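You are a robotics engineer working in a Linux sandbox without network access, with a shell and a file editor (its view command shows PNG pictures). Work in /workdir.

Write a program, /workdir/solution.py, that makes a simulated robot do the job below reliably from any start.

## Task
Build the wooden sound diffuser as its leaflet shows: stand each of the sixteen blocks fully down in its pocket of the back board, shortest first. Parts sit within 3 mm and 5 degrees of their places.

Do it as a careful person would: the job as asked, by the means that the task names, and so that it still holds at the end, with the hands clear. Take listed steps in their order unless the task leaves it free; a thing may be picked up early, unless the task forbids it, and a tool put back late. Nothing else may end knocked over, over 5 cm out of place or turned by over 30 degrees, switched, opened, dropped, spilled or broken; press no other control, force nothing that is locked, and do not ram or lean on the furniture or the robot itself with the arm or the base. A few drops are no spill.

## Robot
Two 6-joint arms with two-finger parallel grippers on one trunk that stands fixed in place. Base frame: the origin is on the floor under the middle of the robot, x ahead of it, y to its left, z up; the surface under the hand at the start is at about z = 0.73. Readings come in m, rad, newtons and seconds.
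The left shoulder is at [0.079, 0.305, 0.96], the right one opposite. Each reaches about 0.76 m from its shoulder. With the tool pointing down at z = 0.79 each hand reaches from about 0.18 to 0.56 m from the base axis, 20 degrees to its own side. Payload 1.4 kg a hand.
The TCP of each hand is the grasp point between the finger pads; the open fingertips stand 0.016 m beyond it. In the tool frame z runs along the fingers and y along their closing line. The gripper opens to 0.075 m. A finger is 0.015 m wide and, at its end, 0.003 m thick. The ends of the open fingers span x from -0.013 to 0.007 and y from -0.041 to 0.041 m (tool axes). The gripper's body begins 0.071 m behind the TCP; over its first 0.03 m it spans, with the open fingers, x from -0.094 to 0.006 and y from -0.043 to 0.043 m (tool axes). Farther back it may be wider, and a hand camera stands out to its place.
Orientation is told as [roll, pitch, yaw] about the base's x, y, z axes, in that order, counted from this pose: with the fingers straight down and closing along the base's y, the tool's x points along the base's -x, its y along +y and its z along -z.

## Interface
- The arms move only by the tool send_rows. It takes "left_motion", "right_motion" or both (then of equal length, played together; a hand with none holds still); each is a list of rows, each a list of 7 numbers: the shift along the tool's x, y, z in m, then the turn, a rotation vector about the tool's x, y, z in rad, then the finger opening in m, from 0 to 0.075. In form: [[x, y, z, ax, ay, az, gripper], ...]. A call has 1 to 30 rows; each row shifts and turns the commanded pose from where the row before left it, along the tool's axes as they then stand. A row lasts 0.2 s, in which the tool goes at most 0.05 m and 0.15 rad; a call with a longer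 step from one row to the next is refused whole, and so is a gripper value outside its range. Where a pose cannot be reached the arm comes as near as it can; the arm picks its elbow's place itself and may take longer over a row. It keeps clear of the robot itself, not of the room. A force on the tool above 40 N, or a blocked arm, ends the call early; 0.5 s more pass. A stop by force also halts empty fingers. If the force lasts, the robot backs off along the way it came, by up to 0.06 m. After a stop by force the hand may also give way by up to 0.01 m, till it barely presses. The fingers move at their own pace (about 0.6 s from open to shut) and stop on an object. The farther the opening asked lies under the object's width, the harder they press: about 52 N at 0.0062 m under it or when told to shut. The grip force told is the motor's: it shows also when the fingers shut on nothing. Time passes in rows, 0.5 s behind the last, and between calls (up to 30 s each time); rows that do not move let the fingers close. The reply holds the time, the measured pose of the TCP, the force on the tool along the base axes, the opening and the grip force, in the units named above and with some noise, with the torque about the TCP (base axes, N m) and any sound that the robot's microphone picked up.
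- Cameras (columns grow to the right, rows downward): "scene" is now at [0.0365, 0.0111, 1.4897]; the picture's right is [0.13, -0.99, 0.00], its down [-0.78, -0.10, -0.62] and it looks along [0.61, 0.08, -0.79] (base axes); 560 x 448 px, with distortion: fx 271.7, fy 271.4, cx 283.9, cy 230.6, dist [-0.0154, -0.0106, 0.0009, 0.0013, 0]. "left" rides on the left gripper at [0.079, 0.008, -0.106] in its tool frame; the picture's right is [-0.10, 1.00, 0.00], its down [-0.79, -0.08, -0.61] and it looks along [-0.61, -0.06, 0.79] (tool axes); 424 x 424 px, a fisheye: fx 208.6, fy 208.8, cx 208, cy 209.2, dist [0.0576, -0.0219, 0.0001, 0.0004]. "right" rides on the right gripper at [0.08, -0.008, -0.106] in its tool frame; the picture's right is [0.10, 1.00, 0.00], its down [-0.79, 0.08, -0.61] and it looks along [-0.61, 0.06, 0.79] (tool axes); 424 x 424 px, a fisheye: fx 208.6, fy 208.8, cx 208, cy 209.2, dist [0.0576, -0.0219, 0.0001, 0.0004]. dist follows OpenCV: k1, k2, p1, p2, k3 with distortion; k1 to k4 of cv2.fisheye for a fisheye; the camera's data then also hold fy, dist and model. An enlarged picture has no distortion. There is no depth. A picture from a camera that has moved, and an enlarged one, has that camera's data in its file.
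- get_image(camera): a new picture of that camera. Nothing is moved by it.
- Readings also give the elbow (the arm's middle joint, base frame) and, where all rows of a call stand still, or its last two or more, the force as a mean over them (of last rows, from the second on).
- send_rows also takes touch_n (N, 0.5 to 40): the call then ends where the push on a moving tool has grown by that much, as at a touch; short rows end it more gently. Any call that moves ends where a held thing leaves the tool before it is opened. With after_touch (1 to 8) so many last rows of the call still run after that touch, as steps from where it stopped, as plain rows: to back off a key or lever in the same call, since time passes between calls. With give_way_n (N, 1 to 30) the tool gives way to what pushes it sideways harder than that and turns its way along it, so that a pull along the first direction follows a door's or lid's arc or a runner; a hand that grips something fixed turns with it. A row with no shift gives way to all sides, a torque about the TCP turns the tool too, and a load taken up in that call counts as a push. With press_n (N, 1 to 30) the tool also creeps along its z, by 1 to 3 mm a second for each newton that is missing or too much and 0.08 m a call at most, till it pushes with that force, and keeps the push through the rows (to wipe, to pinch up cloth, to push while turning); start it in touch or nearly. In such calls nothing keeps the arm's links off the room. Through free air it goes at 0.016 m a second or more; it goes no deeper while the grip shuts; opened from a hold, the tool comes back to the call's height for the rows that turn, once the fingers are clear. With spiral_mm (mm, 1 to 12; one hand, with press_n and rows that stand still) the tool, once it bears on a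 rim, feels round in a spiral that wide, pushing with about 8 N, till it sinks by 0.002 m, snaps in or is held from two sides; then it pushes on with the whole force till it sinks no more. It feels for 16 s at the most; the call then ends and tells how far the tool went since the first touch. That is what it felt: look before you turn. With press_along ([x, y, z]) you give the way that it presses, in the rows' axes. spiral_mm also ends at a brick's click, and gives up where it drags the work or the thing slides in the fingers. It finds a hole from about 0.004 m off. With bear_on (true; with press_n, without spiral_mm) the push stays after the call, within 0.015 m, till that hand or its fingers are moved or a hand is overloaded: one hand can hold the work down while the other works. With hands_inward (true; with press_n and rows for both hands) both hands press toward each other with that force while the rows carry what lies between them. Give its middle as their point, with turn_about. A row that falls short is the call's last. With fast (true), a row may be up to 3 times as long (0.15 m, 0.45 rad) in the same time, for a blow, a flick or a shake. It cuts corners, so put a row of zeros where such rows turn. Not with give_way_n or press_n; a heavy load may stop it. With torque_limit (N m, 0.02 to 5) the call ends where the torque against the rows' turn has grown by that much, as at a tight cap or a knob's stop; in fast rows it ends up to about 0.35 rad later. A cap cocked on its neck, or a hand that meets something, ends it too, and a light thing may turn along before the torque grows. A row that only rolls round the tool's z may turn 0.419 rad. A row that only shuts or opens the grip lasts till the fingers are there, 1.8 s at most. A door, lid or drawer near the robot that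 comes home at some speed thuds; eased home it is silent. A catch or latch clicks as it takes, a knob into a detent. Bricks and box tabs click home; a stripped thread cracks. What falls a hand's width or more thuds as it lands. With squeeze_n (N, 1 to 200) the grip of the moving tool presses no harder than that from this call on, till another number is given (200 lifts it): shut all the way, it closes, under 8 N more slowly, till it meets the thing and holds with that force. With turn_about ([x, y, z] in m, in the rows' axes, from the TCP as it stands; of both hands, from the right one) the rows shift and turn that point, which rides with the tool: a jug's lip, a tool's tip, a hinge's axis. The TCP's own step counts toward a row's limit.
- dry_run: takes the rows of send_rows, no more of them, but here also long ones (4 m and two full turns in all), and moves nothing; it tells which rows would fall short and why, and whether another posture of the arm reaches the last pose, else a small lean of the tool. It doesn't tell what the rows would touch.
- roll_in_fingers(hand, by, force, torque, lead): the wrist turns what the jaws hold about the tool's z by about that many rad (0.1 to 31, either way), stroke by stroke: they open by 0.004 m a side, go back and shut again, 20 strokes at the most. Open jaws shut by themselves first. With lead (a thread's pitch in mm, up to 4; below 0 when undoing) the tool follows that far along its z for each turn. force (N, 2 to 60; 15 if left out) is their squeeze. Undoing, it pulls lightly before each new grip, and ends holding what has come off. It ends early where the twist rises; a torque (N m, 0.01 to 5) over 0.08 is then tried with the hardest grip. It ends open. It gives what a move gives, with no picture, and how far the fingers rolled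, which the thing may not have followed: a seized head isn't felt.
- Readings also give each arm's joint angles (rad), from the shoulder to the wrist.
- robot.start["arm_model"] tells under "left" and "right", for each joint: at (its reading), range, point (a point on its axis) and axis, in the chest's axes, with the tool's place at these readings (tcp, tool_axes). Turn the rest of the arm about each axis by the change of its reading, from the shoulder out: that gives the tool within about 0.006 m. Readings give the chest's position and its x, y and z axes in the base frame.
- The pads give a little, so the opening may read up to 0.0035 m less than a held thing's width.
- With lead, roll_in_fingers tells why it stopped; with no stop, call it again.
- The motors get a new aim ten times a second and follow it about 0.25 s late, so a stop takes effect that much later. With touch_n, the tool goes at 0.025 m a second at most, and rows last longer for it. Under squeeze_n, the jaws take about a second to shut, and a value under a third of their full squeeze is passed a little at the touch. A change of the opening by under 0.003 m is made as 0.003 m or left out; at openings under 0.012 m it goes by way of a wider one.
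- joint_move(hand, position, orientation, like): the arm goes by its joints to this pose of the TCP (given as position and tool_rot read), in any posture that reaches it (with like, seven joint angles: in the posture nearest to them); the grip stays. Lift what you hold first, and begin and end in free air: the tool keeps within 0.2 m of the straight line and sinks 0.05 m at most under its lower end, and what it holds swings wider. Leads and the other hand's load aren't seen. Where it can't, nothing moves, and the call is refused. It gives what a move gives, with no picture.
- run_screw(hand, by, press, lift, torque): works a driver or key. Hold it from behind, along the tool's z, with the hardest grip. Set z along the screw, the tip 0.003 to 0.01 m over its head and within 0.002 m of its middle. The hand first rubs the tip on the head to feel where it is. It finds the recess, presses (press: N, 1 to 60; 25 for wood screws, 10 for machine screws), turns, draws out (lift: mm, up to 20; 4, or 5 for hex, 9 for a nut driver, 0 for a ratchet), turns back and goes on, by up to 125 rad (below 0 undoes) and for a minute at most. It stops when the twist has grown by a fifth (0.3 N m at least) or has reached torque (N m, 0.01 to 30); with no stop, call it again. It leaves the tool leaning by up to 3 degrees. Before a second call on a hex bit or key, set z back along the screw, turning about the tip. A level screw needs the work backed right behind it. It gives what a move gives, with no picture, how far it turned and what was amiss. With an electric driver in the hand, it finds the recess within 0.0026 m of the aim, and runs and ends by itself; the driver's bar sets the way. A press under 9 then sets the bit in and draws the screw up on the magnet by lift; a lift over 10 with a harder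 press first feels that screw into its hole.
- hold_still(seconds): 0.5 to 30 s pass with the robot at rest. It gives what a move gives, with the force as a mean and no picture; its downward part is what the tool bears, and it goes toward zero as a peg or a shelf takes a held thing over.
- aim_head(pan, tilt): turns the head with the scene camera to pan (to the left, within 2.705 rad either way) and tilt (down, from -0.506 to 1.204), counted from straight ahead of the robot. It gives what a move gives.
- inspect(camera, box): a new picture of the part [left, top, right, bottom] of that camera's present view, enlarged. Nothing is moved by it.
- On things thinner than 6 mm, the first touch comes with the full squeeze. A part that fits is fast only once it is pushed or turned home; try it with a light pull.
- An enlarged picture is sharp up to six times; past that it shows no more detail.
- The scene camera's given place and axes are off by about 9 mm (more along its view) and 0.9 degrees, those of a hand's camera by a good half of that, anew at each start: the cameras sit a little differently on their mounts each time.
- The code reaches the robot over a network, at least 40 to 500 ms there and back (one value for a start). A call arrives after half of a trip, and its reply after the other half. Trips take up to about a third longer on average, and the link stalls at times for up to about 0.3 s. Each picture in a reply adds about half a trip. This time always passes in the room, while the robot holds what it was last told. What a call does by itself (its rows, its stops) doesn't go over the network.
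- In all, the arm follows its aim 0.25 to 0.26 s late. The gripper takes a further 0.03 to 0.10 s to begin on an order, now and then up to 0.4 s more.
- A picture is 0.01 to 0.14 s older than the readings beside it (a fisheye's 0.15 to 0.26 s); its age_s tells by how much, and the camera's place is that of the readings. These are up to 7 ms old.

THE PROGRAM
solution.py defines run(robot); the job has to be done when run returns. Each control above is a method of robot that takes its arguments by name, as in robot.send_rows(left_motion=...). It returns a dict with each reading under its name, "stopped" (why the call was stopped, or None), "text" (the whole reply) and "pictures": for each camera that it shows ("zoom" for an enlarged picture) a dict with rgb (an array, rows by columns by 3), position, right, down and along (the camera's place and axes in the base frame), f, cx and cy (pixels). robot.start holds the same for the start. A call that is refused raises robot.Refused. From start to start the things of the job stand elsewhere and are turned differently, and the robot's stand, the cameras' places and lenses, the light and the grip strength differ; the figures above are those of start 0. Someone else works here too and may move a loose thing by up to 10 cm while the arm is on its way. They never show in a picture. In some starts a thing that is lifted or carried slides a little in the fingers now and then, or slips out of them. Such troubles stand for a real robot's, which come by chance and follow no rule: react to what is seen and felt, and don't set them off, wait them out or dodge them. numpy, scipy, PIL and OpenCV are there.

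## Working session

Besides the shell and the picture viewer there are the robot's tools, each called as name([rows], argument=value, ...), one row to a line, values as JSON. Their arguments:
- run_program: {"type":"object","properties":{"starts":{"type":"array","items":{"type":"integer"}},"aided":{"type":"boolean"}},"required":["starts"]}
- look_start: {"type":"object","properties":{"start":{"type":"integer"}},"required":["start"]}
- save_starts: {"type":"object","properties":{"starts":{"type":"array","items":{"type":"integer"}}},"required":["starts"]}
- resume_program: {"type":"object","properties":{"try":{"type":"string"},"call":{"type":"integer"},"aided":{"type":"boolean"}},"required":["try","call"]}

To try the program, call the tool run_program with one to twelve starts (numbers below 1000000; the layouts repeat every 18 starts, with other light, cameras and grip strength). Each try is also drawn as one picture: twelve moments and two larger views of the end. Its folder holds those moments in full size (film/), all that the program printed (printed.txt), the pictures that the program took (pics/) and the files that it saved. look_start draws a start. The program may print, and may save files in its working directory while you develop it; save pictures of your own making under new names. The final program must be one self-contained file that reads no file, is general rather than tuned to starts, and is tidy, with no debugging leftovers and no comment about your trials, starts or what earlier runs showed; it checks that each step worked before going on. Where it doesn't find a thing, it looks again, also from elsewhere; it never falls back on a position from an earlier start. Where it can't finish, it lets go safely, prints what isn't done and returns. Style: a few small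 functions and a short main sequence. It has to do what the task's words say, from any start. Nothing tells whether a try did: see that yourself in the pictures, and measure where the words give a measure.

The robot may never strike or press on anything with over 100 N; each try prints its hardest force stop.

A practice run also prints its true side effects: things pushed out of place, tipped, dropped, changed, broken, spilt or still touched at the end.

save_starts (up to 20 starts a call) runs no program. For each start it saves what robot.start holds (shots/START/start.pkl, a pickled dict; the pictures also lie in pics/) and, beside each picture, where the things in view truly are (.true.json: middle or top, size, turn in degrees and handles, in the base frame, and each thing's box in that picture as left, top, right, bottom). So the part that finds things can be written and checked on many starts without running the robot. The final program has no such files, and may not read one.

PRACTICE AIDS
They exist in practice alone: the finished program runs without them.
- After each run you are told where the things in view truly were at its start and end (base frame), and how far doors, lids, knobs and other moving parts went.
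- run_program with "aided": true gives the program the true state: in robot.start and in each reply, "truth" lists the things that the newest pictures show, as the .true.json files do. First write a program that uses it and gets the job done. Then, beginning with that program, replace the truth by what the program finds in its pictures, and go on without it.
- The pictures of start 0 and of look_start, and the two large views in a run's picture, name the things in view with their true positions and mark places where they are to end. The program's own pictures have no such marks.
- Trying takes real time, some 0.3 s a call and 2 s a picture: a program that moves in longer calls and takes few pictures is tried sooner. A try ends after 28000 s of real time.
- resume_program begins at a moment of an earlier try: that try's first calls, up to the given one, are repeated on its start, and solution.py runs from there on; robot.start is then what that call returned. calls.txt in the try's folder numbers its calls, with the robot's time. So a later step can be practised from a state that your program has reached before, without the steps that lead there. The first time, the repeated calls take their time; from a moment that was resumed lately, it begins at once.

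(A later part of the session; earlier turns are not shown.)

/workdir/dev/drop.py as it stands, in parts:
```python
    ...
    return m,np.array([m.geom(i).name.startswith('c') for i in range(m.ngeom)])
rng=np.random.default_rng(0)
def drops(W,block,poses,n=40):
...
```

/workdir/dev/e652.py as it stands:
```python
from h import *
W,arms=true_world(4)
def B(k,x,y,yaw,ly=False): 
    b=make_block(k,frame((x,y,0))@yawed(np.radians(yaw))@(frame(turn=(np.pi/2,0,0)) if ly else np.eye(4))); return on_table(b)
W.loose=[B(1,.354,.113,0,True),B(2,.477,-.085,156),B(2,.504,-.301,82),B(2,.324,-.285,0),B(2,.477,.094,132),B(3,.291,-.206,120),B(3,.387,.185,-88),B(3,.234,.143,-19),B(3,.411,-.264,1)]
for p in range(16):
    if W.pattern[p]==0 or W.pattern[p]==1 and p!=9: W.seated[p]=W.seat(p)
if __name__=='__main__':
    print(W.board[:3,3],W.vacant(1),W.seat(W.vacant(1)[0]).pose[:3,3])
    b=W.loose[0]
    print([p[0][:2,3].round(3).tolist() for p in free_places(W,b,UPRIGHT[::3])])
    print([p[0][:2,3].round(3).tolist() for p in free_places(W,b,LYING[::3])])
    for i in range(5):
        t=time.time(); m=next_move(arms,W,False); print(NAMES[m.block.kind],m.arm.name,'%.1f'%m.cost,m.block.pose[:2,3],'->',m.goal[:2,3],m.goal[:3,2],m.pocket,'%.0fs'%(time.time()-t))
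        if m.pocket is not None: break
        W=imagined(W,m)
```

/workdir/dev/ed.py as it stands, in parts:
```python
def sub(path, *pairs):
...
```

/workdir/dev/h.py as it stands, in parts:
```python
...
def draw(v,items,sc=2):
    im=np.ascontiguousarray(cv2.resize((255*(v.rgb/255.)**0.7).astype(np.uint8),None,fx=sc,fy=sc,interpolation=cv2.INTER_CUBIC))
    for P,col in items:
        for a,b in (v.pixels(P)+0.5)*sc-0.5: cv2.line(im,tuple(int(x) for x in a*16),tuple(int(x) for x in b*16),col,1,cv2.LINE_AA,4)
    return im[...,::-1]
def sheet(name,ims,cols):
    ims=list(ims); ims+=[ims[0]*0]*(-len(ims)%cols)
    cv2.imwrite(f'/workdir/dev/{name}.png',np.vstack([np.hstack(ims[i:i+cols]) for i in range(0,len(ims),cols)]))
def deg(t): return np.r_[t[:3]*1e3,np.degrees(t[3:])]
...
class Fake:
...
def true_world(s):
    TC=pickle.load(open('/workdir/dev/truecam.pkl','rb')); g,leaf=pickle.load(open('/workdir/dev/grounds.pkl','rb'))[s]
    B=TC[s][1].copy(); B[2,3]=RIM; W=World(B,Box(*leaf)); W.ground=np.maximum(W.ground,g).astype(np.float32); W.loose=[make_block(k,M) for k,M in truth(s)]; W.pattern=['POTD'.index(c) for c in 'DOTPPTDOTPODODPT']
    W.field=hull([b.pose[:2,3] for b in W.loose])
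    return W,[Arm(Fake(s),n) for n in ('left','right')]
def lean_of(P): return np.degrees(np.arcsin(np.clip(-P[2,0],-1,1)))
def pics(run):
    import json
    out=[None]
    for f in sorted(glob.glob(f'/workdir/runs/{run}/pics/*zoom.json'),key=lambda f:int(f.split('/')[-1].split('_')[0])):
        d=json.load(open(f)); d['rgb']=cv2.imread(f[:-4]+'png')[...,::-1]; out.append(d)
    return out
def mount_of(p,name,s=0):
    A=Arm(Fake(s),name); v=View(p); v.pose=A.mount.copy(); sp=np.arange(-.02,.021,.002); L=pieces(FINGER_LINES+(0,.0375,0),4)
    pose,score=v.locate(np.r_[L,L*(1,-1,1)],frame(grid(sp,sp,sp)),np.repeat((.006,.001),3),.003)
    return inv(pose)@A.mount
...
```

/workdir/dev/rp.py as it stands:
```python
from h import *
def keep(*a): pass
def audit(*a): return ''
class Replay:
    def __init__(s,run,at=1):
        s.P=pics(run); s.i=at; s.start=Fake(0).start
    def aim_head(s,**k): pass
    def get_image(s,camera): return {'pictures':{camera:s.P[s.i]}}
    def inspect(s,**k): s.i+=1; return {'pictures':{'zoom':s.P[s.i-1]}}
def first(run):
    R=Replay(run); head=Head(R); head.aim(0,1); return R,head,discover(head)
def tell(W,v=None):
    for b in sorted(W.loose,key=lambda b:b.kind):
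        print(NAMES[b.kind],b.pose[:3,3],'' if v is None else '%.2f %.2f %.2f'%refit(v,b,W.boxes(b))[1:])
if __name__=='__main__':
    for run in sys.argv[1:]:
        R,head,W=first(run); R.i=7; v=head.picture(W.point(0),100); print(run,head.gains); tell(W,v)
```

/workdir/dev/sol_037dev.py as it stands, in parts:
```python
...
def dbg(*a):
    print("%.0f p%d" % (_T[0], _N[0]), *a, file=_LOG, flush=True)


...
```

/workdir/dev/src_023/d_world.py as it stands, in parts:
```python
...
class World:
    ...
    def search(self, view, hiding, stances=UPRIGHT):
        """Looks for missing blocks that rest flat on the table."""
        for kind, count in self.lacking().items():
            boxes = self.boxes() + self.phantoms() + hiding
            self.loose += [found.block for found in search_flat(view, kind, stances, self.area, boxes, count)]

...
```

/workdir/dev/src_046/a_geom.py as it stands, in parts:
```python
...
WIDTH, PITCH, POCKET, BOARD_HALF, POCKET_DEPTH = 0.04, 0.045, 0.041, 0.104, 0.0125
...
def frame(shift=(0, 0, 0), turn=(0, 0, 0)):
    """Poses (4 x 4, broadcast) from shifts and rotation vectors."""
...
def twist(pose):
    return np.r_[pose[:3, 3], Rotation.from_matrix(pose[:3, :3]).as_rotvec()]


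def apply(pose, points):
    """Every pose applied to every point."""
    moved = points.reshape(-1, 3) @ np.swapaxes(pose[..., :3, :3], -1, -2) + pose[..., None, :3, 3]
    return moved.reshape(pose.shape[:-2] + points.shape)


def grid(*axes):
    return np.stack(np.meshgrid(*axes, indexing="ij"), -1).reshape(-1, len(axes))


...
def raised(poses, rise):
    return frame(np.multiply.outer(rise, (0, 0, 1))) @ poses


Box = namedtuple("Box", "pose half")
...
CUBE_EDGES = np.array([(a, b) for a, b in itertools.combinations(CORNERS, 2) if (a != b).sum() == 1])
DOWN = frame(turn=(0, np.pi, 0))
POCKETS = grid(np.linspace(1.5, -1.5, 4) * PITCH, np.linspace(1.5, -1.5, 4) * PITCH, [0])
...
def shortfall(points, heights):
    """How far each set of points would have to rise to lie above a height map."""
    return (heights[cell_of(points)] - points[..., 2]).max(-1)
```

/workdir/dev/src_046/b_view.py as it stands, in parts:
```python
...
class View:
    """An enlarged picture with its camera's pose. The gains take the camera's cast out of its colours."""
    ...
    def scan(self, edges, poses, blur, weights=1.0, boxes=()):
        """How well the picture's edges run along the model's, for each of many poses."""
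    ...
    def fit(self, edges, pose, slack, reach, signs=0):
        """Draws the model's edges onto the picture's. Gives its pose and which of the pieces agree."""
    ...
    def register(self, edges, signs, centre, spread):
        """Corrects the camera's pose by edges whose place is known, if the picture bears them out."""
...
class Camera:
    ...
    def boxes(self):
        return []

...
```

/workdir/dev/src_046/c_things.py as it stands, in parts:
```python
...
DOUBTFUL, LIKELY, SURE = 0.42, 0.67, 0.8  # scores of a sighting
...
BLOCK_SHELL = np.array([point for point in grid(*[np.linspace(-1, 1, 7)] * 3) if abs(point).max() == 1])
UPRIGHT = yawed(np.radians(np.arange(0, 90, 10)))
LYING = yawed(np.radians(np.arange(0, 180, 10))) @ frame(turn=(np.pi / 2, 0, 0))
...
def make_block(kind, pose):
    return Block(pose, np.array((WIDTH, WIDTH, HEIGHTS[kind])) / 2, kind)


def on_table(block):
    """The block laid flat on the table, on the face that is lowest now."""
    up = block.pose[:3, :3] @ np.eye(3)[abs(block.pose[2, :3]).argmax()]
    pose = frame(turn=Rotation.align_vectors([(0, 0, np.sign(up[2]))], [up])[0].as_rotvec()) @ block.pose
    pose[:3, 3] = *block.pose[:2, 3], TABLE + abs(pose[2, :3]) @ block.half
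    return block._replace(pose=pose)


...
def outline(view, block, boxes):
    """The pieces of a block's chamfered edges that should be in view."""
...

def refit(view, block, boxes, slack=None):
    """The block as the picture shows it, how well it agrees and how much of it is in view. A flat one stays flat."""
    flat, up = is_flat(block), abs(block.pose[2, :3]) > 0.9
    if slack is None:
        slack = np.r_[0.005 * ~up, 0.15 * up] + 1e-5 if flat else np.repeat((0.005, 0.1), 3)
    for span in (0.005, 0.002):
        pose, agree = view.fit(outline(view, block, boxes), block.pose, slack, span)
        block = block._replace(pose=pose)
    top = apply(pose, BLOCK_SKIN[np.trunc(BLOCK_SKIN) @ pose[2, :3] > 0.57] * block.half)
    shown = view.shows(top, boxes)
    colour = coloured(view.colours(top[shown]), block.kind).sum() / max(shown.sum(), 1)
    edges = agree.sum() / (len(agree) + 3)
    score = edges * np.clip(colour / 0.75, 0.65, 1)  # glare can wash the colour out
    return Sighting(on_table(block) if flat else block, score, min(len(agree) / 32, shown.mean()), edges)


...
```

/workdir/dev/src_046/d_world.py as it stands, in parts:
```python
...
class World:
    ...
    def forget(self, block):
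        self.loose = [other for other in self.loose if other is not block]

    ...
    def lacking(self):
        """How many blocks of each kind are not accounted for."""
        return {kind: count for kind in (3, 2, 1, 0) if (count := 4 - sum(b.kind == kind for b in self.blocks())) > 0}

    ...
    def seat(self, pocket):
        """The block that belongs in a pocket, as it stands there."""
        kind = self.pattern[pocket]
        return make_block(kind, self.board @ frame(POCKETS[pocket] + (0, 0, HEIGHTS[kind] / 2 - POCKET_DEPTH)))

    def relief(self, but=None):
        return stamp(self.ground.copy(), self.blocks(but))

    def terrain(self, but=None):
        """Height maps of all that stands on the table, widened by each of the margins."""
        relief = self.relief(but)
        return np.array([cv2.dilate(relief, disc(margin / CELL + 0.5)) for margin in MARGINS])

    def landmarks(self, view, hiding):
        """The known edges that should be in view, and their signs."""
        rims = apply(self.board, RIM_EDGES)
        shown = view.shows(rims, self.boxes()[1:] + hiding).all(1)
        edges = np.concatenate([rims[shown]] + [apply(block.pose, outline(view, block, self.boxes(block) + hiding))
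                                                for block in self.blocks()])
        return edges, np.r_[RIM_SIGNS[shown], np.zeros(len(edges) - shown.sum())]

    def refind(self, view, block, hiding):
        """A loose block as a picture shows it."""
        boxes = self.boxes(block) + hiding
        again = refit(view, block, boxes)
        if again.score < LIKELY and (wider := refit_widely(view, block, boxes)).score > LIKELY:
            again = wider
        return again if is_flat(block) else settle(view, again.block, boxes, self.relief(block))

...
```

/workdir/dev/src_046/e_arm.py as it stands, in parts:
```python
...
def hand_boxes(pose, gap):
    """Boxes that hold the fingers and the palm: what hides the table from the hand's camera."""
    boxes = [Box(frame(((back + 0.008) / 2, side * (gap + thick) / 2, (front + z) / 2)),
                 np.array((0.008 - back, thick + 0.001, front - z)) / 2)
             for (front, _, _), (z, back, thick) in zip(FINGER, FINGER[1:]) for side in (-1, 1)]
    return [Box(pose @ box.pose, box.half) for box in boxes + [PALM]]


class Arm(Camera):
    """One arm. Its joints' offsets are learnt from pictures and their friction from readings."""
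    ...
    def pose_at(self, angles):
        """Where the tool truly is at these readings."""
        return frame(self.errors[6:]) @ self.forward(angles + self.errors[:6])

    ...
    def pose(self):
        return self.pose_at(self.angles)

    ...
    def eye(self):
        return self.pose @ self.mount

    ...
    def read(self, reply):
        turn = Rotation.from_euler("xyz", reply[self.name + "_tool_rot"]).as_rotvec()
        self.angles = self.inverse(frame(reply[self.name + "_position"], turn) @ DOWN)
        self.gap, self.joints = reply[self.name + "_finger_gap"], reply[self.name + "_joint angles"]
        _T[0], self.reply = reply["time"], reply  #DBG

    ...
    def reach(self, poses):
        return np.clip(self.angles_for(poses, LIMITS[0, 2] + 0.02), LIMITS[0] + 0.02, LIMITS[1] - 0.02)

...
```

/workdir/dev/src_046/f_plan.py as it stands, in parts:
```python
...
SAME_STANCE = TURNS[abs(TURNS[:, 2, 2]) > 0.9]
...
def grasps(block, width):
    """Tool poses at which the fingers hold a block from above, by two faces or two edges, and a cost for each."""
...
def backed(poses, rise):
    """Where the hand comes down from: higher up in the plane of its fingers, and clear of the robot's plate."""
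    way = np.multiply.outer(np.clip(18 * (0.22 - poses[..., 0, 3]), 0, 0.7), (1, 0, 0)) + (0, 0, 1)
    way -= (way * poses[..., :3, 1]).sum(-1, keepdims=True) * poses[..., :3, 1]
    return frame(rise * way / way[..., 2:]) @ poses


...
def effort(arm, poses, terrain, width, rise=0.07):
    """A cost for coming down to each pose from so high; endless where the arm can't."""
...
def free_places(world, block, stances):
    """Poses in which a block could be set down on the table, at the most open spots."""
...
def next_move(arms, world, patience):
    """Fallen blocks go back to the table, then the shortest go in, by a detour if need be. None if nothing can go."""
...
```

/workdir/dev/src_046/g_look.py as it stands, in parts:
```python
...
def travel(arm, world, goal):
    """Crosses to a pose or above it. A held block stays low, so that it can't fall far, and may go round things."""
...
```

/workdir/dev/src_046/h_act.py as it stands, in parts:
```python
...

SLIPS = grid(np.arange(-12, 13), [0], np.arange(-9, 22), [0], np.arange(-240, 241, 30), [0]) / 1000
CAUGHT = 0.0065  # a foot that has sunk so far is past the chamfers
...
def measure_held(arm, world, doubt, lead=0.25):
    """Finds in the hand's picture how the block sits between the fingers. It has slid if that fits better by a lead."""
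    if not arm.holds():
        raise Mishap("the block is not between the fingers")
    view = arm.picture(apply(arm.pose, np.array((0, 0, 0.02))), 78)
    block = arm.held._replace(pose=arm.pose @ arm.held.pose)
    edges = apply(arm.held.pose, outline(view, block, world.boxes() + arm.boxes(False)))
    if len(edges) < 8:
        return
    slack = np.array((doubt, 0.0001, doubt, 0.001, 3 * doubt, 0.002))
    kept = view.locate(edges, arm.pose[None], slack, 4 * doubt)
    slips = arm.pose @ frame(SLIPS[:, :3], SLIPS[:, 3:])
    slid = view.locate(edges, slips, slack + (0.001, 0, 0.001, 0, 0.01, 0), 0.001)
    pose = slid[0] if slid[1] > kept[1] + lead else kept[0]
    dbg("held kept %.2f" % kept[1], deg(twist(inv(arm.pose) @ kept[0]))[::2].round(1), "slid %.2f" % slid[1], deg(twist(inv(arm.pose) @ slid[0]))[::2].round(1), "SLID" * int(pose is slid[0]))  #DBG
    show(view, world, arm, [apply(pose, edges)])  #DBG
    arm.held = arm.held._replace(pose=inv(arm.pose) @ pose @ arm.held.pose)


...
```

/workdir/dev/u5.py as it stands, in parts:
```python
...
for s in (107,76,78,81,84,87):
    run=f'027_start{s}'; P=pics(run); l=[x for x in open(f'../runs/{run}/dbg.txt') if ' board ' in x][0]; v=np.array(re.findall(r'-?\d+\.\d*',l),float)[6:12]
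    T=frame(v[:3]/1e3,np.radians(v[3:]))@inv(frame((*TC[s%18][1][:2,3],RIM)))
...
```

View /workdir/dev/z.png

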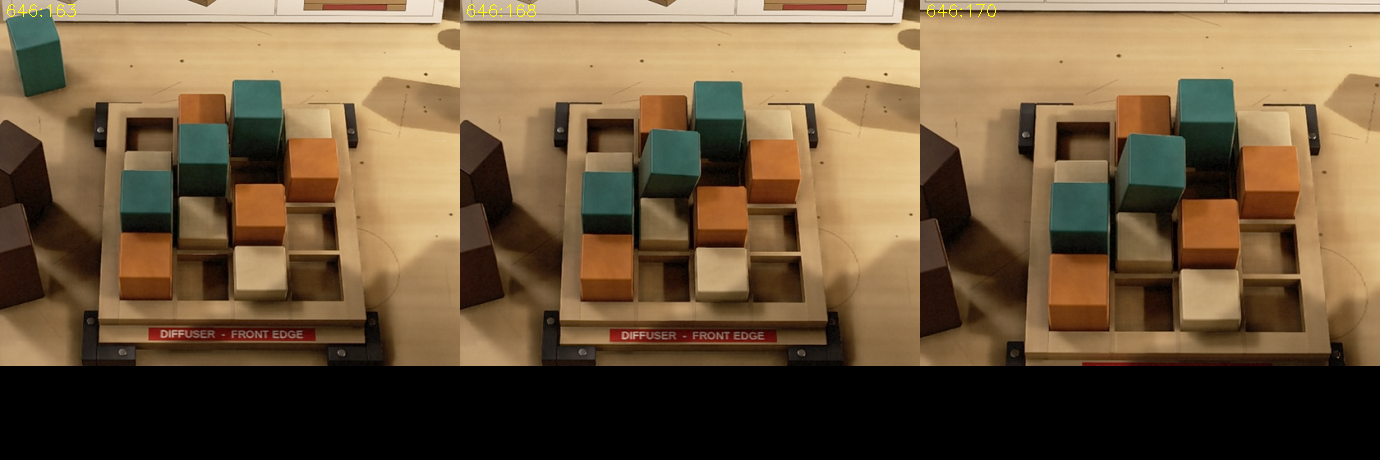

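```bash
cd /workdir/dev && cat > e646.py <<'EOF'
from h import *
class Sim(Arm):
    def reset(s): pass
    def drive(s,path,rest): s.log.append(np.array(path)); s.angles=np.array(path)[-1]; return np.zeros(6),np.zeros(6)
W,_=true_world(16); arms=[Sim(Fake(16),n) for n in ('left','right')]
for a in arms: a.log=[]; a.angles=a.reach(a.home)
teal=[b for b in W.loose if b.kind==2 and b.pose[0,3]>.6][0]
W.loose=[b for b in W.loose if b.kind==3]+[teal]
for p in range(16):
    if W.pattern[p]<3 and p!=15: W.seated[p]=W.seat(p)
P=pics('047_start646')
m=next_move(arms,W,True); a=m.arm
print(a.name,m.cost,m.pocket,lean_of(m.block.pose@m.grasp),(backed(m.block.pose@m.grasp,.03)@a.mount)[:3,2:].T,P[166]['position'],P[166]['along'])
W.forget(m.block); a.held=m.block._replace(pose=inv(m.grasp)); a.angles=a.reach(backed(m.block.pose@m.grasp,.03)); a.opening=0; a.gap=.039; a.log=[]
travel(a,W,raised(m.goal@m.grasp,.0345))
path=a.log[-1]; T=a.pose_at(path); B=T@a.held.pose; rel=W.relief()
for i in range(0,len(path),2): print(i+1,B[i,:3,3],'tilt %.0f'%np.degrees(np.arccos(abs(B[i,2,2]))),'clear %.0f'%(-1e3*shortfall(apply(B[i],BLOCK_SHELL*a.held.half),rel)),path[i].round(2))
print(len(path))
EOF
python e646.py
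```

```text
left 1.798800363262805 15 35.00000000000001 [[ 0.92   0.254 -0.299]
 [ 0.497  0.087  0.865]] [0.5052, 0.0861, 0.8574] [0.914, 0.2886, -0.2852]
1 [0.622 0.123 0.795] tilt 0 clear 30 [-0.38  1.09 -0.73 -0.85  0.38  0.61]
3 [0.603 0.11  0.795] tilt 2 clear 29 [-0.4   1.02 -0.6  -0.91  0.32  0.52]
5 [0.585 0.094 0.802] tilt 4 clear 36 [-0.42  0.97 -0.53 -0.92  0.27  0.42]
7 [0.569 0.079 0.809] tilt 5 clear 32 [-0.45  0.92 -0.48 -0.93  0.21  0.33]
9 [0.552 0.064 0.824] tilt 6 clear 29 [-0.48  0.87 -0.45 -0.9   0.16  0.24]
11 [0.536 0.048 0.832] tilt 7 clear 23 [-0.51  0.84 -0.43 -0.89  0.1   0.16]
13 [0.521 0.032 0.863] tilt 7 clear 51 [-0.54  0.8  -0.48 -0.8   0.05  0.07]
15 [0.505 0.016 0.868] tilt 8 clear 15 [-0.57  0.77 -0.46 -0.79 -0.01 -0.02]
17 [0.491 0.    0.868] tilt 8 clear 15 [-0.6   0.76 -0.43 -0.8  -0.06 -0.11]
19 [ 0.476 -0.016  0.868] tilt 7 clear 15 [-0.63  0.75 -0.42 -0.8  -0.11 -0.19]
21 [ 0.462 -0.033  0.868] tilt 7 clear 15 [-0.66  0.74 -0.4  -0.81 -0.17 -0.28]
23 [ 0.448 -0.05   0.867] tilt 6 clear 35 [-0.69  0.74 -0.4  -0.81 -0.22 -0.37]
25 [ 0.435 -0.067  0.847] tilt 4 clear 15 [-0.72  0.76 -0.34 -0.89 -0.28 -0.45]
27 [ 0.422 -0.085  0.847] tilt 3 clear 16 [-0.75  0.77 -0.35 -0.88 -0.33 -0.54]
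29 [ 0.409 -0.104  0.846] tilt 1 clear 35 [-0.78  0.78 -0.37 -0.88 -0.39 -0.63]
30
```

```bash
cd /workdir && ls runs/*/dbg.txt | wc -l; grep -H "SLID" runs/0[234]*/dbg.txt | sed 's/runs\///; s/\/dbg.txt//' | cut -c1-150 | tail -45
```

```text
140
033_start183:150 p43 held kept 0.91 [ 0.1 -0.7  0.1] slid 1.00 [ 0.2  1.2 -2.7] SLID
033_start183:191 p51 held kept 0.58 [ 0.8 -0.3 -0. ] slid 1.00 [ 0.8 -0.9  0.8] SLID
033_start184:272 p75 held kept 0.50 [-1.5 -1.4 -0.1] slid 0.95 [-3.3  0.8 -2.3] SLID
033_start187:1231 p225 held kept 0.58 [-0.6  0.3  0.1] slid 1.00 [-1.1  0.9  1.9] SLID
033_start202:631 p133 held kept 0.42 [-0.6  0.2 -0. ] slid 1.00 [-2.9 -0.7  1.1] SLID
033_start220:218 p54 held kept 0.59 [-1.5 -0.3  0. ] slid 0.95 [-1.2 -0.3  1.8] SLID
033_start220:524 p107 held kept 0.70 [-0.6 -0.  -0.1] slid 1.00 [-2.   0.9  1.2] SLID
033_start220:662 p132 held kept 0.23 [1.  0.1 0. ] slid 0.77 [-11.2   6.8  -8.7] SLID
033_start220:672 p134 held kept 0.52 [ 0.4 -0.3 -0. ] slid 0.96 [  4.4 -13.    8.6] SLID
035_start400:355 p67 held kept 0.68 [-1.8 -1.4 -0.1] slid 1.00 [-2.6  0.3 -2.5] SLID
035_start400:705 p133 held kept 0.68 [0.  0.7 0. ] slid 0.95 [ 0.8  1.1 -0.6] SLID
035_start402:147 p43 held kept 0.86 [-0.   0.4 -0.1] slid 1.00 [ 0.5  0.6 -1.9] SLID
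035_start402:381 p93 held kept 0.70 [1.2 0.2 0. ] slid 1.00 [ 1.   3.6 -1.5] SLID
035_start402:514 p123 held kept 0.65 [-0.1 -0.5  0.1] slid 1.00 [-0.8 -1.3  1.7] SLID
035_start402:561 p133 held kept 0.60 [0.7 0.5 0. ] slid 1.00 [ 1.1  2.9 -1.4] SLID
035_start402:602 p143 held kept 0.70 [ 0.1 -0.1  0. ] slid 1.00 [ 1.  -1.8 -0.7] SLID
035_start402:652 p153 held kept 0.73 [-0.5 -0.2  0.1] slid 1.00 [-0.7  0.2  0.8] SLID
035_start405:650 p146 held kept 0.69 [-0.6 -1.3  0. ] slid 1.00 [-1.8 -2.3  0.9] SLID
035_start405:794 p176 held kept 0.64 [-0.5 -1.4  0. ] slid 0.93 [-0.1 -3.2 -2.3] SLID
035_start405:814 p181 held kept 0.64 [ 0.4 -0.2  0. ] slid 1.00 [-0.6 -0.8  3.9] SLID
035_start408:236 p60 held kept 0.68 [ 0.2  0.1 -0. ] slid 1.00 [ 0.5  1.7 -2.3] SLID
035_start408:405 p97 held kept 0.41 [-0.8  0.4 -0. ] slid 0.95 [-3.1 16.9  0.5] SLID
035_start408:500 p119 held kept 0.50 [0.5 1.1 0. ] slid 1.00 [ 0.3  5.8 -5.2] SLID
035_start408:642 p146 held kept 0.80 [ 0.2 -0.3  0.1] slid 1.00 [ 0.8 -1.9 -1.8] SLID
035_start408:883 p195 held kept 0.50 [-0.9  0.6 -0. ] slid 1.00 [-0.6  5.8 -2. ] SLID
035_start408:1094 p238 held kept 0.73 [-1.  -1.4 -0.1] slid 1.00 [-0.7 -2.2 -1.2] SLID
035_start408:1123 p242 held kept 0.40 [0.6 1.3 0. ] slid 1.00 [ 2.   4.8 -1.8] SLID
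035_start413:537 p121 held kept 0.60 [-0.6 -0.   0. ] slid 1.00 [-0.2  2.6 -1.3] SLID
035_start415:85 p30 held kept 0.68 [ 0.2 -0.2 -0. ] slid 0.95 [-0.8  2.  -1.5] SLID
035_start415:190 p48 held kept 0.41 [-1.3  0.3 -0. ] slid 0.91 [-2.1 -5.2  2.4] SLID
035_start415:530 p115 held kept 0.56 [ 0.5 -0.7 -0.1] slid 1.00 [-2.4 -1.6  5.7] SLID
035_start416:443 p114 held kept 0.75 [ 0.1 -0.6 -0.1] slid 1.00 [ 0.4 -1.8 -1.7] SLID
035_start416:823 p193 held kept 0.71 [-0.2 -0.5  0.1] slid 1.00 [-1.1  0.1  3.4] SLID
035_start431:589 p141 held kept 0.64 [-0.2 -0.2  0. ] slid 1.00 [ 1.2  3.2 -3.1] SLID
035_start449:656 p155 held kept 0.59 [0.6 0.2 0. ] slid 1.00 [ 1.2  2.  -4.1] SLID
035_start467:137 p41 held kept 0.50 [ 0.2 -0.3  0. ] slid 1.00 [ 1.4  3.5 -0.5] SLID
035_start467:211 p53 held kept 0.50 [0.2 0.4 0. ] slid 1.00 [ 2.8  3.1 -1.5] SLID
035_start467:256 p65 held kept 0.64 [ 0.5 -0.4  0. ] slid 1.00 [ 1.1 -1.8  1.4] SLID
039_start467:209 p53 held kept 0.73 [ 0.1 -0.3  0. ] slid 1.00 [ 0.4 -1.2  1.1] SLID
039_start467:805 p160 held kept 0.53 [ 0.1 -0.5 -0. ] slid 1.00 [1.8 2.1 0.1] SLID
039_start488:512 p115 held kept 0.60 [ 0.2 -0.5 -0.1] slid 1.00 [-0.6 -0.1 -2. ] SLID
039_start521:244 p71 held kept 0.68 [ 0.1 -1.4  0.1] slid 0.95 [-0.6 -1.7  1.3] SLID
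039_start521:663 p163 held kept 0.68 [0.1 0.2 0. ] slid 1.00 [ 0.4 -2.7  0.2] SLID
039_start521:846 p201 held kept 0.73 [-1.  -2.6 -0.1] slid 1.00 [-0.8 -3.3 -0.8] SLID
042_start575:777 p170 held kept 0.45 [1.  0.4 0. ] slid 0.95 [ 0.8  6.2 -2. ] SLID
```

```bash
cd /workdir && python - <<'EOF'
import re,glob,numpy as np
Z=[]
for f in sorted(glob.glob('runs/0[34]*/dbg.txt')):
    L=open(f).read().splitlines()
    for i,l in enumerate(L):
        if 'held kept' in l and i>2 and 'look' in L[i-1] and 'travel' in L[i-2]:
            m=re.search(r'fix \[(.*?)\]',L[i-1]); 
            if m: Z.append([float(x) for x in m.group(1).split()])
Z=np.array(Z); print(len(Z)); np.set_printoptions(precision=1,suppress=True)
print('fix after carry (tool axes) mean',Z.mean(0),'sd',Z.std(0)); print(np.percentile(np.linalg.norm(Z[:,:3],axis=1),[50,90,99,100]))
EOF
grep -h -B4 -A12 "left the tool" runs/035_start400/dbg.txt | cut -c1-170 | head -40
```

```text
668
fix after carry (tool axes) mean [ 1.2 -0.2  1.6  0.1  0.2 -0. ] sd [2.2 2.7 1.9 0.5 0.6 0.4]
[ 3.7  6.5  9.7 15.3]
614 p114 trim 0 [-0.52 -0.55 -1.62]
618 p114 margin 0.016 at grasp [ 0.4 -0.8  0.3  0.1 -0.  -0.2]
619 p114 gap 39.3
623 p114 RESET [ 0.3  0.1  0.1 -0.   0.1 -0.1]
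623 p114 MISHAP stopped in row 7 (right hand): the held thing left the tool; the commanded pose is now the measured one
628 p114 travel right lifts [0. 0. 0. 0. 0.]  tries 0 lack -46.6
632 p114 RESET [ 0.3  0.3 -0.9 -0.1  0.1 -0.1]
632 p116 review ['9:0.68/0.69/0.1', '3:0.72/0.47/0.5', '14:0.80/0.69/0.4', '4:0.78/0.62/0.6', '1:0.89/0.78/0.2', '12:0.80/0.69/0.3', '7:0.86/0.78/0.3']
632 p116   fits scene [(0.87, True)]
632 p116 FOUND dark [ 0.26 -0.34  0.78] [-0.  0.  1.]
632 p116 travel left lifts [0. 0. 0. 0. 0.]  tries 0 lack -207.3
636 p117 look left score 0.74 fix [  3.9   4.6 -13.    0.4  -1.5  -0.8]
636 p117 travel left lifts [0. 0. 0. 0. 0.]  tries 0 lack -229.8
640 p118 look left score 0.76 fix [ 1.2 -1.5  1.1 -0.3  0.   0.2]
640 p118 travel left lifts [0. 0. 0. 0. 0.]  tries 0 lack -226.3
643 p119 look left score 0.76 fix [-0.7 -0.3 -1.8 -0.  -0.2  0.3]
643 p119 travel left lifts [0. 0. 0. 0. 0.]  tries 0 lack -222.4
```

```bash
cd /workdir/dev
cat > f652.py <<'EOF'
from rp import *
run='047_start652'; R,head,W=first(run); P=R.P
M=[mount_of(P[i],'left',4) for i in (8,9)]; print(deg(twist(inv(M[0])@M[1]))); M=M[1]
for p in range(16):
    if W.pattern[p]==0: W.seated[p]=W.seat(p)
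W.loose=[b for b in W.loose if b.kind]
blk=[b for b in W.loose if b.kind==1 and b.pose[1,3]>.1][0]; print(blk.pose[:3,3])
A=Arm(Fake(4),'left'); ims=[]
def reg(i,gap,held=None,c=None):
    v=View(P[i]); hid=hand_boxes(v.pose@inv(M),gap)+([Box(v.pose@inv(M)@held,blk.half+.002)] if held is not None else [])
    c=W.seat(1).pose[:3,3] if c is None else c
    for sp in (.045,.015,.006): v.register(*W.landmarks(v,hid),c,sp)
    return v,hid
for i in (84,85):
    v,hid=reg(i,.06,c=blk.pose[:3,3]); s=W.refind(v,blk,hid); print(i,'reg %.2f'%v.score,len(outline(v,blk,W.boxes(blk)+hid)),'%.2f %.2f'%s[1:3],(s.block.pose-blk.pose)[:3,3]*1e3)
    ims.append(draw(v,[(apply(s.block.pose,CUBE_EDGES*blk.half),(0,255,0))],1))
W.forget(blk); H=None
for i in (88,90,86):
    v=View(P[i]); v.pose=M.copy(); hid=hand_boxes(np.eye(4),.039)
    if H is None:
        c=[frame((x,0,z),(0,np.radians(l),0))@DOWN for x in np.arange(-.01,.02,.002) for z in np.arange(0.005,.04,.002) for l in range(-40,41,5)]
        sc=[v.scan(outline(v,make_block(1,c[len(c)//2]),hid),np.array(c),.001)][0]
        fits=[refit(v,make_block(1,c[j]),hid,np.array((.005,.001,.005,.01,.1,.01))) for j in np.argsort(-sc)[:25]]; s=max(fits,key=lambda f:f.edges); H=s.block.pose
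    pose,ag=v.fit(outline(v,make_block(1,H),hid),H,np.array((.005,.001,.005,.01,.1,.01)),.003)
    print(i,'%.2f'%ag.mean(),deg(twist(pose@DOWN)))
    ims.append(draw(v,[(apply(pose,CUBE_EDGES*blk.half),(0,255,0))],1))
mouth=W.board@frame(POCKETS[1])
for i in (87,89,90):
    v,hid=reg(i,.039,H); foot=v.pose@inv(M)@H@frame((0,0,-.025)); print(i,'reg %.2f'%v.score,(foot-mouth)[:3,3]*1e3,foot[:3,2])
sheet('z',[cv2.resize(i,(280,280)) for i in ims],5)
EOF
sed -i 's/def refit(view, block, boxes, slack=None):/&/' f652.py; python f652.py
```

```text
[-0.055  0.022 -0.391 -0.004 -0.003  0.003]
[0.384 0.116 0.755]
84 reg 0.82 16 0.84 0.50 [ 0.038  0.084 -0.   ]
85 reg 0.81 8 0.73 0.25 [ 0.216 -0.303 -0.   ]
88 1.00 [ 2.264  0.104 18.645 -0.546 15.295 -0.589]
90 1.00 [ 2.541 -0.138 18.212  0.018 15.242 -0.134]
86 0.50 [ 3.712  0.422 17.012 -0.39  15.836 -0.493]
87 reg 0.90 [-1.89  19.113 44.266] [-0.007 -0.133  0.991]
89 reg 0.89 [ 0.424 16.485 18.951] [-0.019 -0.119  0.993]
90 reg 0.81 [ 0.624 18.715  0.333] [-0.021 -0.124  0.992]
```

View /workdir/dev/z.png

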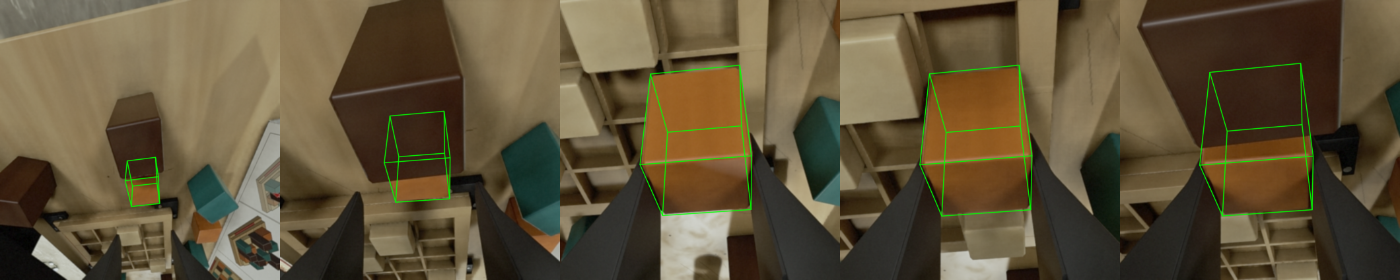

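```bash
cd /workdir/dev && cat >> f652.py <<'EOF'
print('---- replay of measure_held')
import h as HH
class Stub:
    gap=.039
    def holds(s): return True
    def picture(s,*a): v=View(P[s.i]); v.pose=s.pose@M; return v
    def boxes(s,held=True): return hand_boxes(s.pose,.039)
G=measure_held.__globals__; G['dbg']=lambda *a: print('   ',*a)
for trial,err in enumerate([(0,0,0),(.001,0,-.001),(-.0015,0,.001)]):
    a=Stub(); a.held=blk._replace(pose=frame(err)@H)
    for i,j,args in ((86,86,(.0007,)),(88,87,(.0004,)),(90,90,(.0007,.35))):
        a.i=i; v,_=reg(j,.039,H,c=blk.pose[:3,3] if i==86 else None); a.pose=v.pose@inv(M)
        n=len(outline(a.picture(),a.held._replace(pose=a.pose@a.held.pose),W.boxes()+a.boxes()))
        measure_held(a,W,*args); print(trial,i,'pieces',n,'error',deg(twist(a.held.pose@inv(H))).round(1))
EOF
python f652.py | sed -n '/----/,$p'; cd ..; python - <<'EOF'
import re,glob,numpy as np
S=[]
for f in sorted(glob.glob('runs/0[34]*/dbg.txt')):
    L=open(f).read().splitlines()
    for i,l in enumerate(L):
        m=re.search(r'held kept (\S+) .* slid (\S+) ',l)
        if m:
            w='pick' if 'gap' in L[i-1] else 'in' if 'PUSHED' in L[i-1] else 'carry'
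            S.append((w,max(float(m[1]),float(m[2])),f[5:17],l.split()[1]))
for w in ('pick','carry','in'):
    x=np.array([s[1] for s in S if s[0]==w]); print(w,len(x),np.percentile(x,[0,.2,1,5,50]).round(2),[s[1:] for s in S if s[0]==w and s[1]<.66][:8])
EOF
```

```text
---- replay of measure_held
    held kept 0.45 [ 0.1 -0.3  0. ] slid 0.50 [ 0.5 -0.7  0.2] 
0 86 pieces 20 error [ 0.1  0.  -0.3  0.   0.  -0. ]
    held kept 0.95 [-0.   0.2 -0. ] slid 1.00 [ 0.5  0.3 -1.4] 
0 88 pieces 20 error [ 0.1  0.  -0.1  0.   0.  -0. ]
    held kept 0.95 [ 0.2 -0.4 -0. ] slid 1.00 [ 0.9 -0.4 -1.5] 
0 90 pieces 20 error [ 0.3 -0.  -0.5  0.  -0.  -0. ]
    held kept 0.52 [-0.6  0.3  0.1] slid 0.52 [-0.4  0.1  0.3] 
1 86 pieces 21 error [ 0.4  0.  -0.7  0.   0.1 -0. ]
    held kept 0.95 [-0.3  0.5 -0. ] slid 1.00 [ 0.2  0.7 -1.5] 
1 88 pieces 20 error [ 0.1  0.  -0.2  0.   0.  -0. ]
    held kept 0.95 [ 0.1 -0.2 -0. ] slid 1.00 [ 0.8 -0.3 -1.5] 
1 90 pieces 20 error [ 0.3 -0.  -0.4  0.   0.  -0. ]
    held kept 0.45 [ 1.  -0.7 -0.1] slid 0.50 [ 1.9 -1.7  0.2] 
2 86 pieces 20 error [-0.5 -0.   0.3  0.  -0.1 -0. ]
    held kept 1.00 [ 0.4 -0.2  0. ] slid 1.00 [ 0.6 -0.4  0. ] 
2 88 pieces 20 error [-0.1  0.   0.1  0.  -0.  -0. ]
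    held kept 0.95 [ 0.4 -0.6  0. ] slid 0.95 [ 0.4 -0.6  0. ] 
2 90 pieces 20 error [ 0.3 -0.  -0.4  0.  -0.  -0. ]
pick 641 [0.5  0.53 0.7  0.85 1.  ] [(0.64, '031_start121', 'p151'), (0.5, '033_start179', 'p160'), (0.5, '035_start400', 'p138'), (0.65, '035_start415', 'p198'), (0.6, '045_start575', 'p826')]
carry 753 [0.5  0.6  0.78 0.88 1.  ] [(0.59, '031_start121', 'p153'), (0.64, '031_start121', 'p162'), (0.61, '033_start176', 'p157'), (0.64, '035_start431', 'p161'), (0.5, '045_start575', 'p828')]
in 592 [0.81 0.86 0.88 0.93 1.  ] []
```

```bash
cd /workdir/dev && python - <<'EOF'
s=open('f652.py').read()
s=s.replace("a.pose=v.pose@inv(M)\n","a.pose=v.pose@inv(M)\n        if i==86: a.pose=frame(rng.normal(0,.0015,3))@reg(85,.06,c=blk.pose[:3,3])[0].pose@inv(View(P[85]).pose)@View(P[86]).pose@inv(M)\n")
s=s.replace("enumerate([(0,0,0),(.001,0,-.001),(-.0015,0,.001)])","enumerate(rng.normal(0,.0012,(8,3))*(1,0,1))").replace("import h as HH","rng=np.random.default_rng(0)").replace(",(90,90,(.0007,.35))","").replace("G['dbg']=lambda *a: print('   ',*a)","G['dbg']=lambda *a: print('   ',*a,end=' ')")
open('f652.py','w').write(s)
EOF
python f652.py | sed -n '/----/,$p'
```

```text
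---- replay of measure_held
    held kept 0.50 [ 0.5 -0.6 -0.1] slid 1.00 [ 4.  -4.9  0. ] SLID 0 86 pieces 8 error [ 4.1 -0.  -4.1  0.   0.  -0. ]
    held kept 0.55 [ 0.2 -0.   0. ] slid 1.00 [-4.1  4.  -0. ] SLID 0 88 pieces 22 error [ 0.1  0.  -0.1  0.   0.  -0. ]
    held kept 0.50 [ 0.7 -0.5 -0.1] slid 1.00 [-12.   13.   -6.9] SLID 1 86 pieces 8 error [-11.9  -0.   13.4   0.   -6.9  -0. ]
    held kept 0.47 [0.1 0.1 0. ] slid 0.65 [  8.2 -10.7   4. ]  1 88 pieces 17 error [-11.8   0.   13.5   0.   -6.9  -0. ]
    held kept 1.00 [ 0.5 -0.8 -0.1] slid 1.00 [-1.4  0.4  0.1]  2 86 pieces 10 error [ 2.   0.1 -1.6  0.  -0.1  0. ]
    held kept 1.00 [-1.4  0.8  0. ] slid 1.00 [-1.4  1.4 -1.3]  2 88 pieces 22 error [ 0.7  0.2 -0.9  0.  -0.1  0. ]
    held kept 1.00 [ 1.1  0.2 -0. ] slid 1.00 [ 2.2 -0.3 -1.4]  3 86 pieces 9 error [-0.4  0.   0.3  0.  -0.  -0. ]
    held kept 1.00 [ 0.5 -0.3  0. ] slid 1.00 [ 1.  -0.3 -1.4]  3 88 pieces 20 error [ 0.  0. -0.  0. -0. -0.]
    held kept 0.40 [-0.1 -0.9 -0. ] slid 1.00 [3.3 0.7 0.2] SLID 4 86 pieces 10 error [ 0.5  0.1 -0.8  0.   0.2 -0. ]
    held kept 0.95 [-0.4  0.6 -0. ] slid 1.00 [-0.   0.8 -1.6]  4 88 pieces 20 error [ 0.2  0.1 -0.2  0.   0.2 -0. ]
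    held kept 0.90 [0.9 0.1 0. ] slid 1.00 [ 1.4 -0.4  0.2]  5 86 pieces 10 error [ 0.  -0.  -0.3  0.   0.  -0. ]
    held kept 0.95 [ 0.   0.2 -0. ] slid 0.95 [ 0.   0.2 -0. ]  5 88 pieces 20 error [ 0.1  0.  -0.1  0.   0.  -0. ]
    held kept 0.75 [ 0.9 -0.6 -0.1] slid 1.00 [-12.1  13.2  -6.8]  6 86 pieces 8 error [ 1.4 -0.  -0.8  0.  -0.1 -0. ]
    held kept 0.95 [-1.1  0.4  0. ] slid 1.00 [-1.4  0.7  0.1]  6 88 pieces 22 error [ 0.3  0.  -0.4  0.  -0.1 -0. ]
    held kept 0.80 [-0.2 -1.2 -0.1] slid 1.00 [-1.5 -0.8  0.1]  7 86 pieces 10 error [ 1.5  0.1 -0.8  0.  -0.1  0. ]
    held kept 1.00 [-1.1  0.3  0. ] slid 0.95 [-0.8  0.7 -1.3]  7 88 pieces 22 error [ 0.4  0.1 -0.5  0.  -0.1  0. ]
```

```bash
cd /workdir/dev && python - <<'EOF'
from ed import sub
sub('h_act.py',
("grid(np.arange(-12, 13), [0], np.arange(-9, 22), [0]","grid(np.arange(-14, 15), [0], np.arange(-21, 22), [0]"),
("pose = slid[0] if slid[1] > kept[1] + lead else kept[0]","pose = slid[0] if slid[1] > kept[1] + lead and len(edges) >= 14 else kept[0]"),
('"SLID" * int(pose is slid[0]))','"SLID" * int(pose is slid[0]), "pieces", len(edges))'))
EOF
python f652.py | sed -n '/----/,$p' | grep " 88 " | cut -c1-150; sed -i 's/p!=9/p!=10/' e652.py; python e652.py
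```

```text
    held kept 0.95 [-0.6 -0.3  0. ] slid 1.00 [-0.1 -0.2 -1.3]  pieces 20 0 88 pieces 20 error [ 0.1  0.  -0.1  0.  -0.1 -0. ]
    held kept 0.95 [-0.7 -0.1  0. ] slid 0.95 [-0.3 -0.  -1.3]  pieces 21 1 88 pieces 21 error [ 0.1  0.  -0.2  0.  -0.1 -0. ]
    held kept 1.00 [-1.4  0.8  0. ] slid 1.00 [-1.4  1.4 -1.3]  pieces 22 2 88 pieces 22 error [ 0.7  0.2 -0.9  0.  -0.1  0. ]
    held kept 1.00 [ 0.5 -0.3  0. ] slid 1.00 [ 1.  -0.3 -1.4]  pieces 20 3 88 pieces 20 error [ 0.  0. -0.  0. -0. -0.]
    held kept 0.40 [ 0.8 -0.4  0. ] slid 1.00 [ 3.5  2.4 -1.4] SLID pieces 20 4 88 pieces 20 error [ 0.6 -0.  -0.1  0.  -1.4 -0. ]
    held kept 0.95 [ 0.   0.2 -0. ] slid 0.95 [ 0.   0.2 -0. ]  pieces 20 5 88 pieces 20 error [ 0.1  0.  -0.1  0.   0.  -0. ]
    held kept 0.95 [-1.1  0.4  0. ] slid 1.00 [-1.4  0.7  0.1]  pieces 22 6 88 pieces 22 error [ 0.3  0.  -0.4  0.  -0.1 -0. ]
    held kept 1.00 [-1.1  0.3  0. ] slid 0.95 [-0.8  0.7 -1.3]  pieces 22 7 88 pieces 22 error [ 0.4  0.1 -0.5  0.  -0.1  0. ]
[ 0.322 -0.047  0.758] [10] [ 0.299 -0.07   0.77 ]
[[0.182, -0.262], [0.226, -0.286], [0.318, 0.122], [0.27, -0.354], [0.478, -0.208], [0.466, 0.176], [0.21, -0.22], [0.482, -0.006], [0.378, 0.116], [0.364, -0.202]]
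[[0.182, -0.262], [0.226, -0.286], [0.318, 0.122], [0.27, -0.354], [0.478, -0.208], [0.466, 0.176], [0.21, -0.22], [0.482, -0.006], [0.378, 0.116], [0.364, -0.202]]
orange left 33.3 [0.354 0.113] -> [0.378 0.116] [ 0. -1.  0.] None 1s
orange left 33.3 [0.378 0.116] -> [0.318 0.122] [ 0.866  0.5   -0.   ] None 1s
orange left 33.3 [0.318 0.122] -> [0.34  0.112] [ 0. -1.  0.] None 2s
orange left 33.2 [0.34  0.112] -> [0.368 0.114] [ 0. -1.  0.] None 2s
orange left 33.3 [0.368 0.114] -> [0.318 0.122] [ 0.866  0.5   -0.   ] None 1s
```

```bash
cd /workdir/dev && cat > g652.py <<'EOF'
from e652 import *
def table(W):
    b=W.loose[0]; terr=W.terrain(b)
    spots=[p[0][:3,3] for p in free_places(W,b,UPRIGHT[::3])]
    # cost of each end separately: lying side and upright side, per lean
    for sp in spots:
        out=[]
        for a in arms:
            L=[on_table(b._replace(pose=frame(sp)@s)) for s in LYING]; U=[on_table(b._replace(pose=frame(sp)@s)) for s in UPRIGHT]
            holds,base=grasps(L[0],WIDTH); up=(holds[:,2,2]); ok=abs(holds[:,2,2])>.5; holds,base=holds[ok],base[ok]
            tk=np.array([base+effort(a,l.pose@holds,terr,WIDTH) for l in L])
            pl=np.array([effort(a,(u.pose@SAME_STANCE[:,None]@holds).reshape(-1,4,4),terr,WIDTH).reshape(8,-1).min(0) for u in U])
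            le=np.array([lean_of(L[0].pose@h) for h in holds]).round()
            f=lambda c,m: '%5.1f'%c[:,m].min(initial=np.inf)
            out.append('%s take+ %s take- %s put(after+) %s put(after-) %s'%(a.name[0],f(tk,le>0),f(tk,le<0),f(pl,le>0),f(pl,le<0)))
        print(sp[:2],' | '.join(out))
    print(sorted(set(le)))
table(W)
W2=copy.copy(W); W2.loose=W.loose[:1]; print('bare'); table(W2)
EOF
python g652.py
```

```text
[ 0.182 -0.262] l take+   inf take-   inf put(after+)   inf put(after-)   inf | r take+   inf take-  18.8 put(after+)  16.1 put(after-)   inf
[ 0.226 -0.286] l take+   3.5 take-   inf put(after+)   inf put(after-)   inf | r take+   inf take-   2.8 put(after+)   4.0 put(after-)   inf
[0.318 0.122] l take+   1.2 take-   inf put(after+)   inf put(after-)  16.1 | r take+   1.1 take-   inf put(after+)   inf put(after-)   0.5
[ 0.27  -0.354] l take+   inf take-   inf put(after+)   inf put(after-)  16.1 | r take+   2.4 take-   inf put(after+)   inf put(after-)   2.1
[ 0.478 -0.208] l take+   inf take-   inf put(after+)   inf put(after-)   4.5 | r take+   1.3 take-   inf put(after+)   inf put(after-)   1.0
[0.466 0.176] l take+   1.7 take-   2.6 put(after+)   0.3 put(after-)   0.6 | r take+   2.8 take-   inf put(after+)   inf put(after-)  16.2
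[ 0.21 -0.22] l take+   inf take-   inf put(after+)   inf put(after-)   inf | r take+   inf take-  19.8 put(after+)  16.1 put(after-)   inf
[ 0.482 -0.006] l take+   1.0 take-   inf put(after+)   inf put(after-)   0.5 | r take+   1.0 take-   inf put(after+)   inf put(after-)   0.5
[0.378 0.116] l take+   1.2 take-   inf put(after+)   inf put(after-)   1.1 | r take+   1.0 take-   inf put(after+)   inf put(after-)   0.3
[ 0.364 -0.202] l take+   4.9 take-   inf put(after+)   inf put(after-)  16.0 | r take+   4.9 take-   inf put(after+)   inf put(after-)   inf
[np.float64(-50.0), np.float64(-45.0), np.float64(-40.0), np.float64(-35.0), np.float64(30.0), np.float64(35.0), np.float64(40.0), np.float64(45.0), np.float64(50.0), np.float64(55.0)]
bare
[ 0.29  -0.272] l take+   1.2 take-   inf put(after+)   inf put(after-)   0.3 | r take+   1.0 take-   2.5 put(after+)   0.4 put(after-)   0.3
[0.386 0.184] l take+   0.8 take-   2.4 put(after+)   0.3 put(after-)   0.3 | r take+   1.0 take-   3.6 put(after+)   0.7 put(after-)   0.3
[ 0.34  -0.268] l take+   1.3 take-   inf put(after+)   inf put(after-)   0.3 | r take+   1.0 take-   2.7 put(after+)   0.7 put(after-)   0.3
[0.332 0.17 ] l take+   0.8 take-   2.4 put(after+)   0.3 put(after-)   0.3 | r take+   0.8 take-   2.5 put(after+)   0.4 put(after-)   0.3
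[ 0.39  -0.276] l take+   2.2 take-   inf put(after+)   inf put(after-)   0.4 | r take+   1.0 take-   2.6 put(after+)   1.1 put(after-)   0.3
[0.436 0.18 ] l take+   0.8 take-   2.4 put(after+)   0.3 put(after-)   0.3 | r take+   1.1 take-   inf put(after+)   inf put(after-)   0.3
[ 0.44  -0.286] l take+   inf take-   inf put(after+)   inf put(after-)   inf | r take+   1.0 take-   2.4 put(after+)   1.0 put(after-)   0.3
[ 0.24  -0.264] l take+   1.0 take-   3.0 put(after+)   inf put(after-)   0.3 | r take+   0.8 take-   2.5 put(after+)   0.3 put(after-)   0.3
[0.282 0.156] l take+   0.8 take-   2.4 put(after+)   0.3 put(after-)   0.3 | r take+   0.8 take-  18.9 put(after+)   inf put(after-)   0.3
[ 0.182 -0.262] l take+   inf take-   3.2 put(after+)   0.4 put(after-)   inf | r take+   inf take-   2.5 put(after+)   0.3 put(after-)   inf
[np.float64(-50.0), np.float64(-45.0), np.float64(-40.0), np.float64(-35.0), np.float64(30.0), np.float64(35.0), np.float64(40.0), np.float64(45.0), np.float64(50.0), np.float64(55.0)]
```

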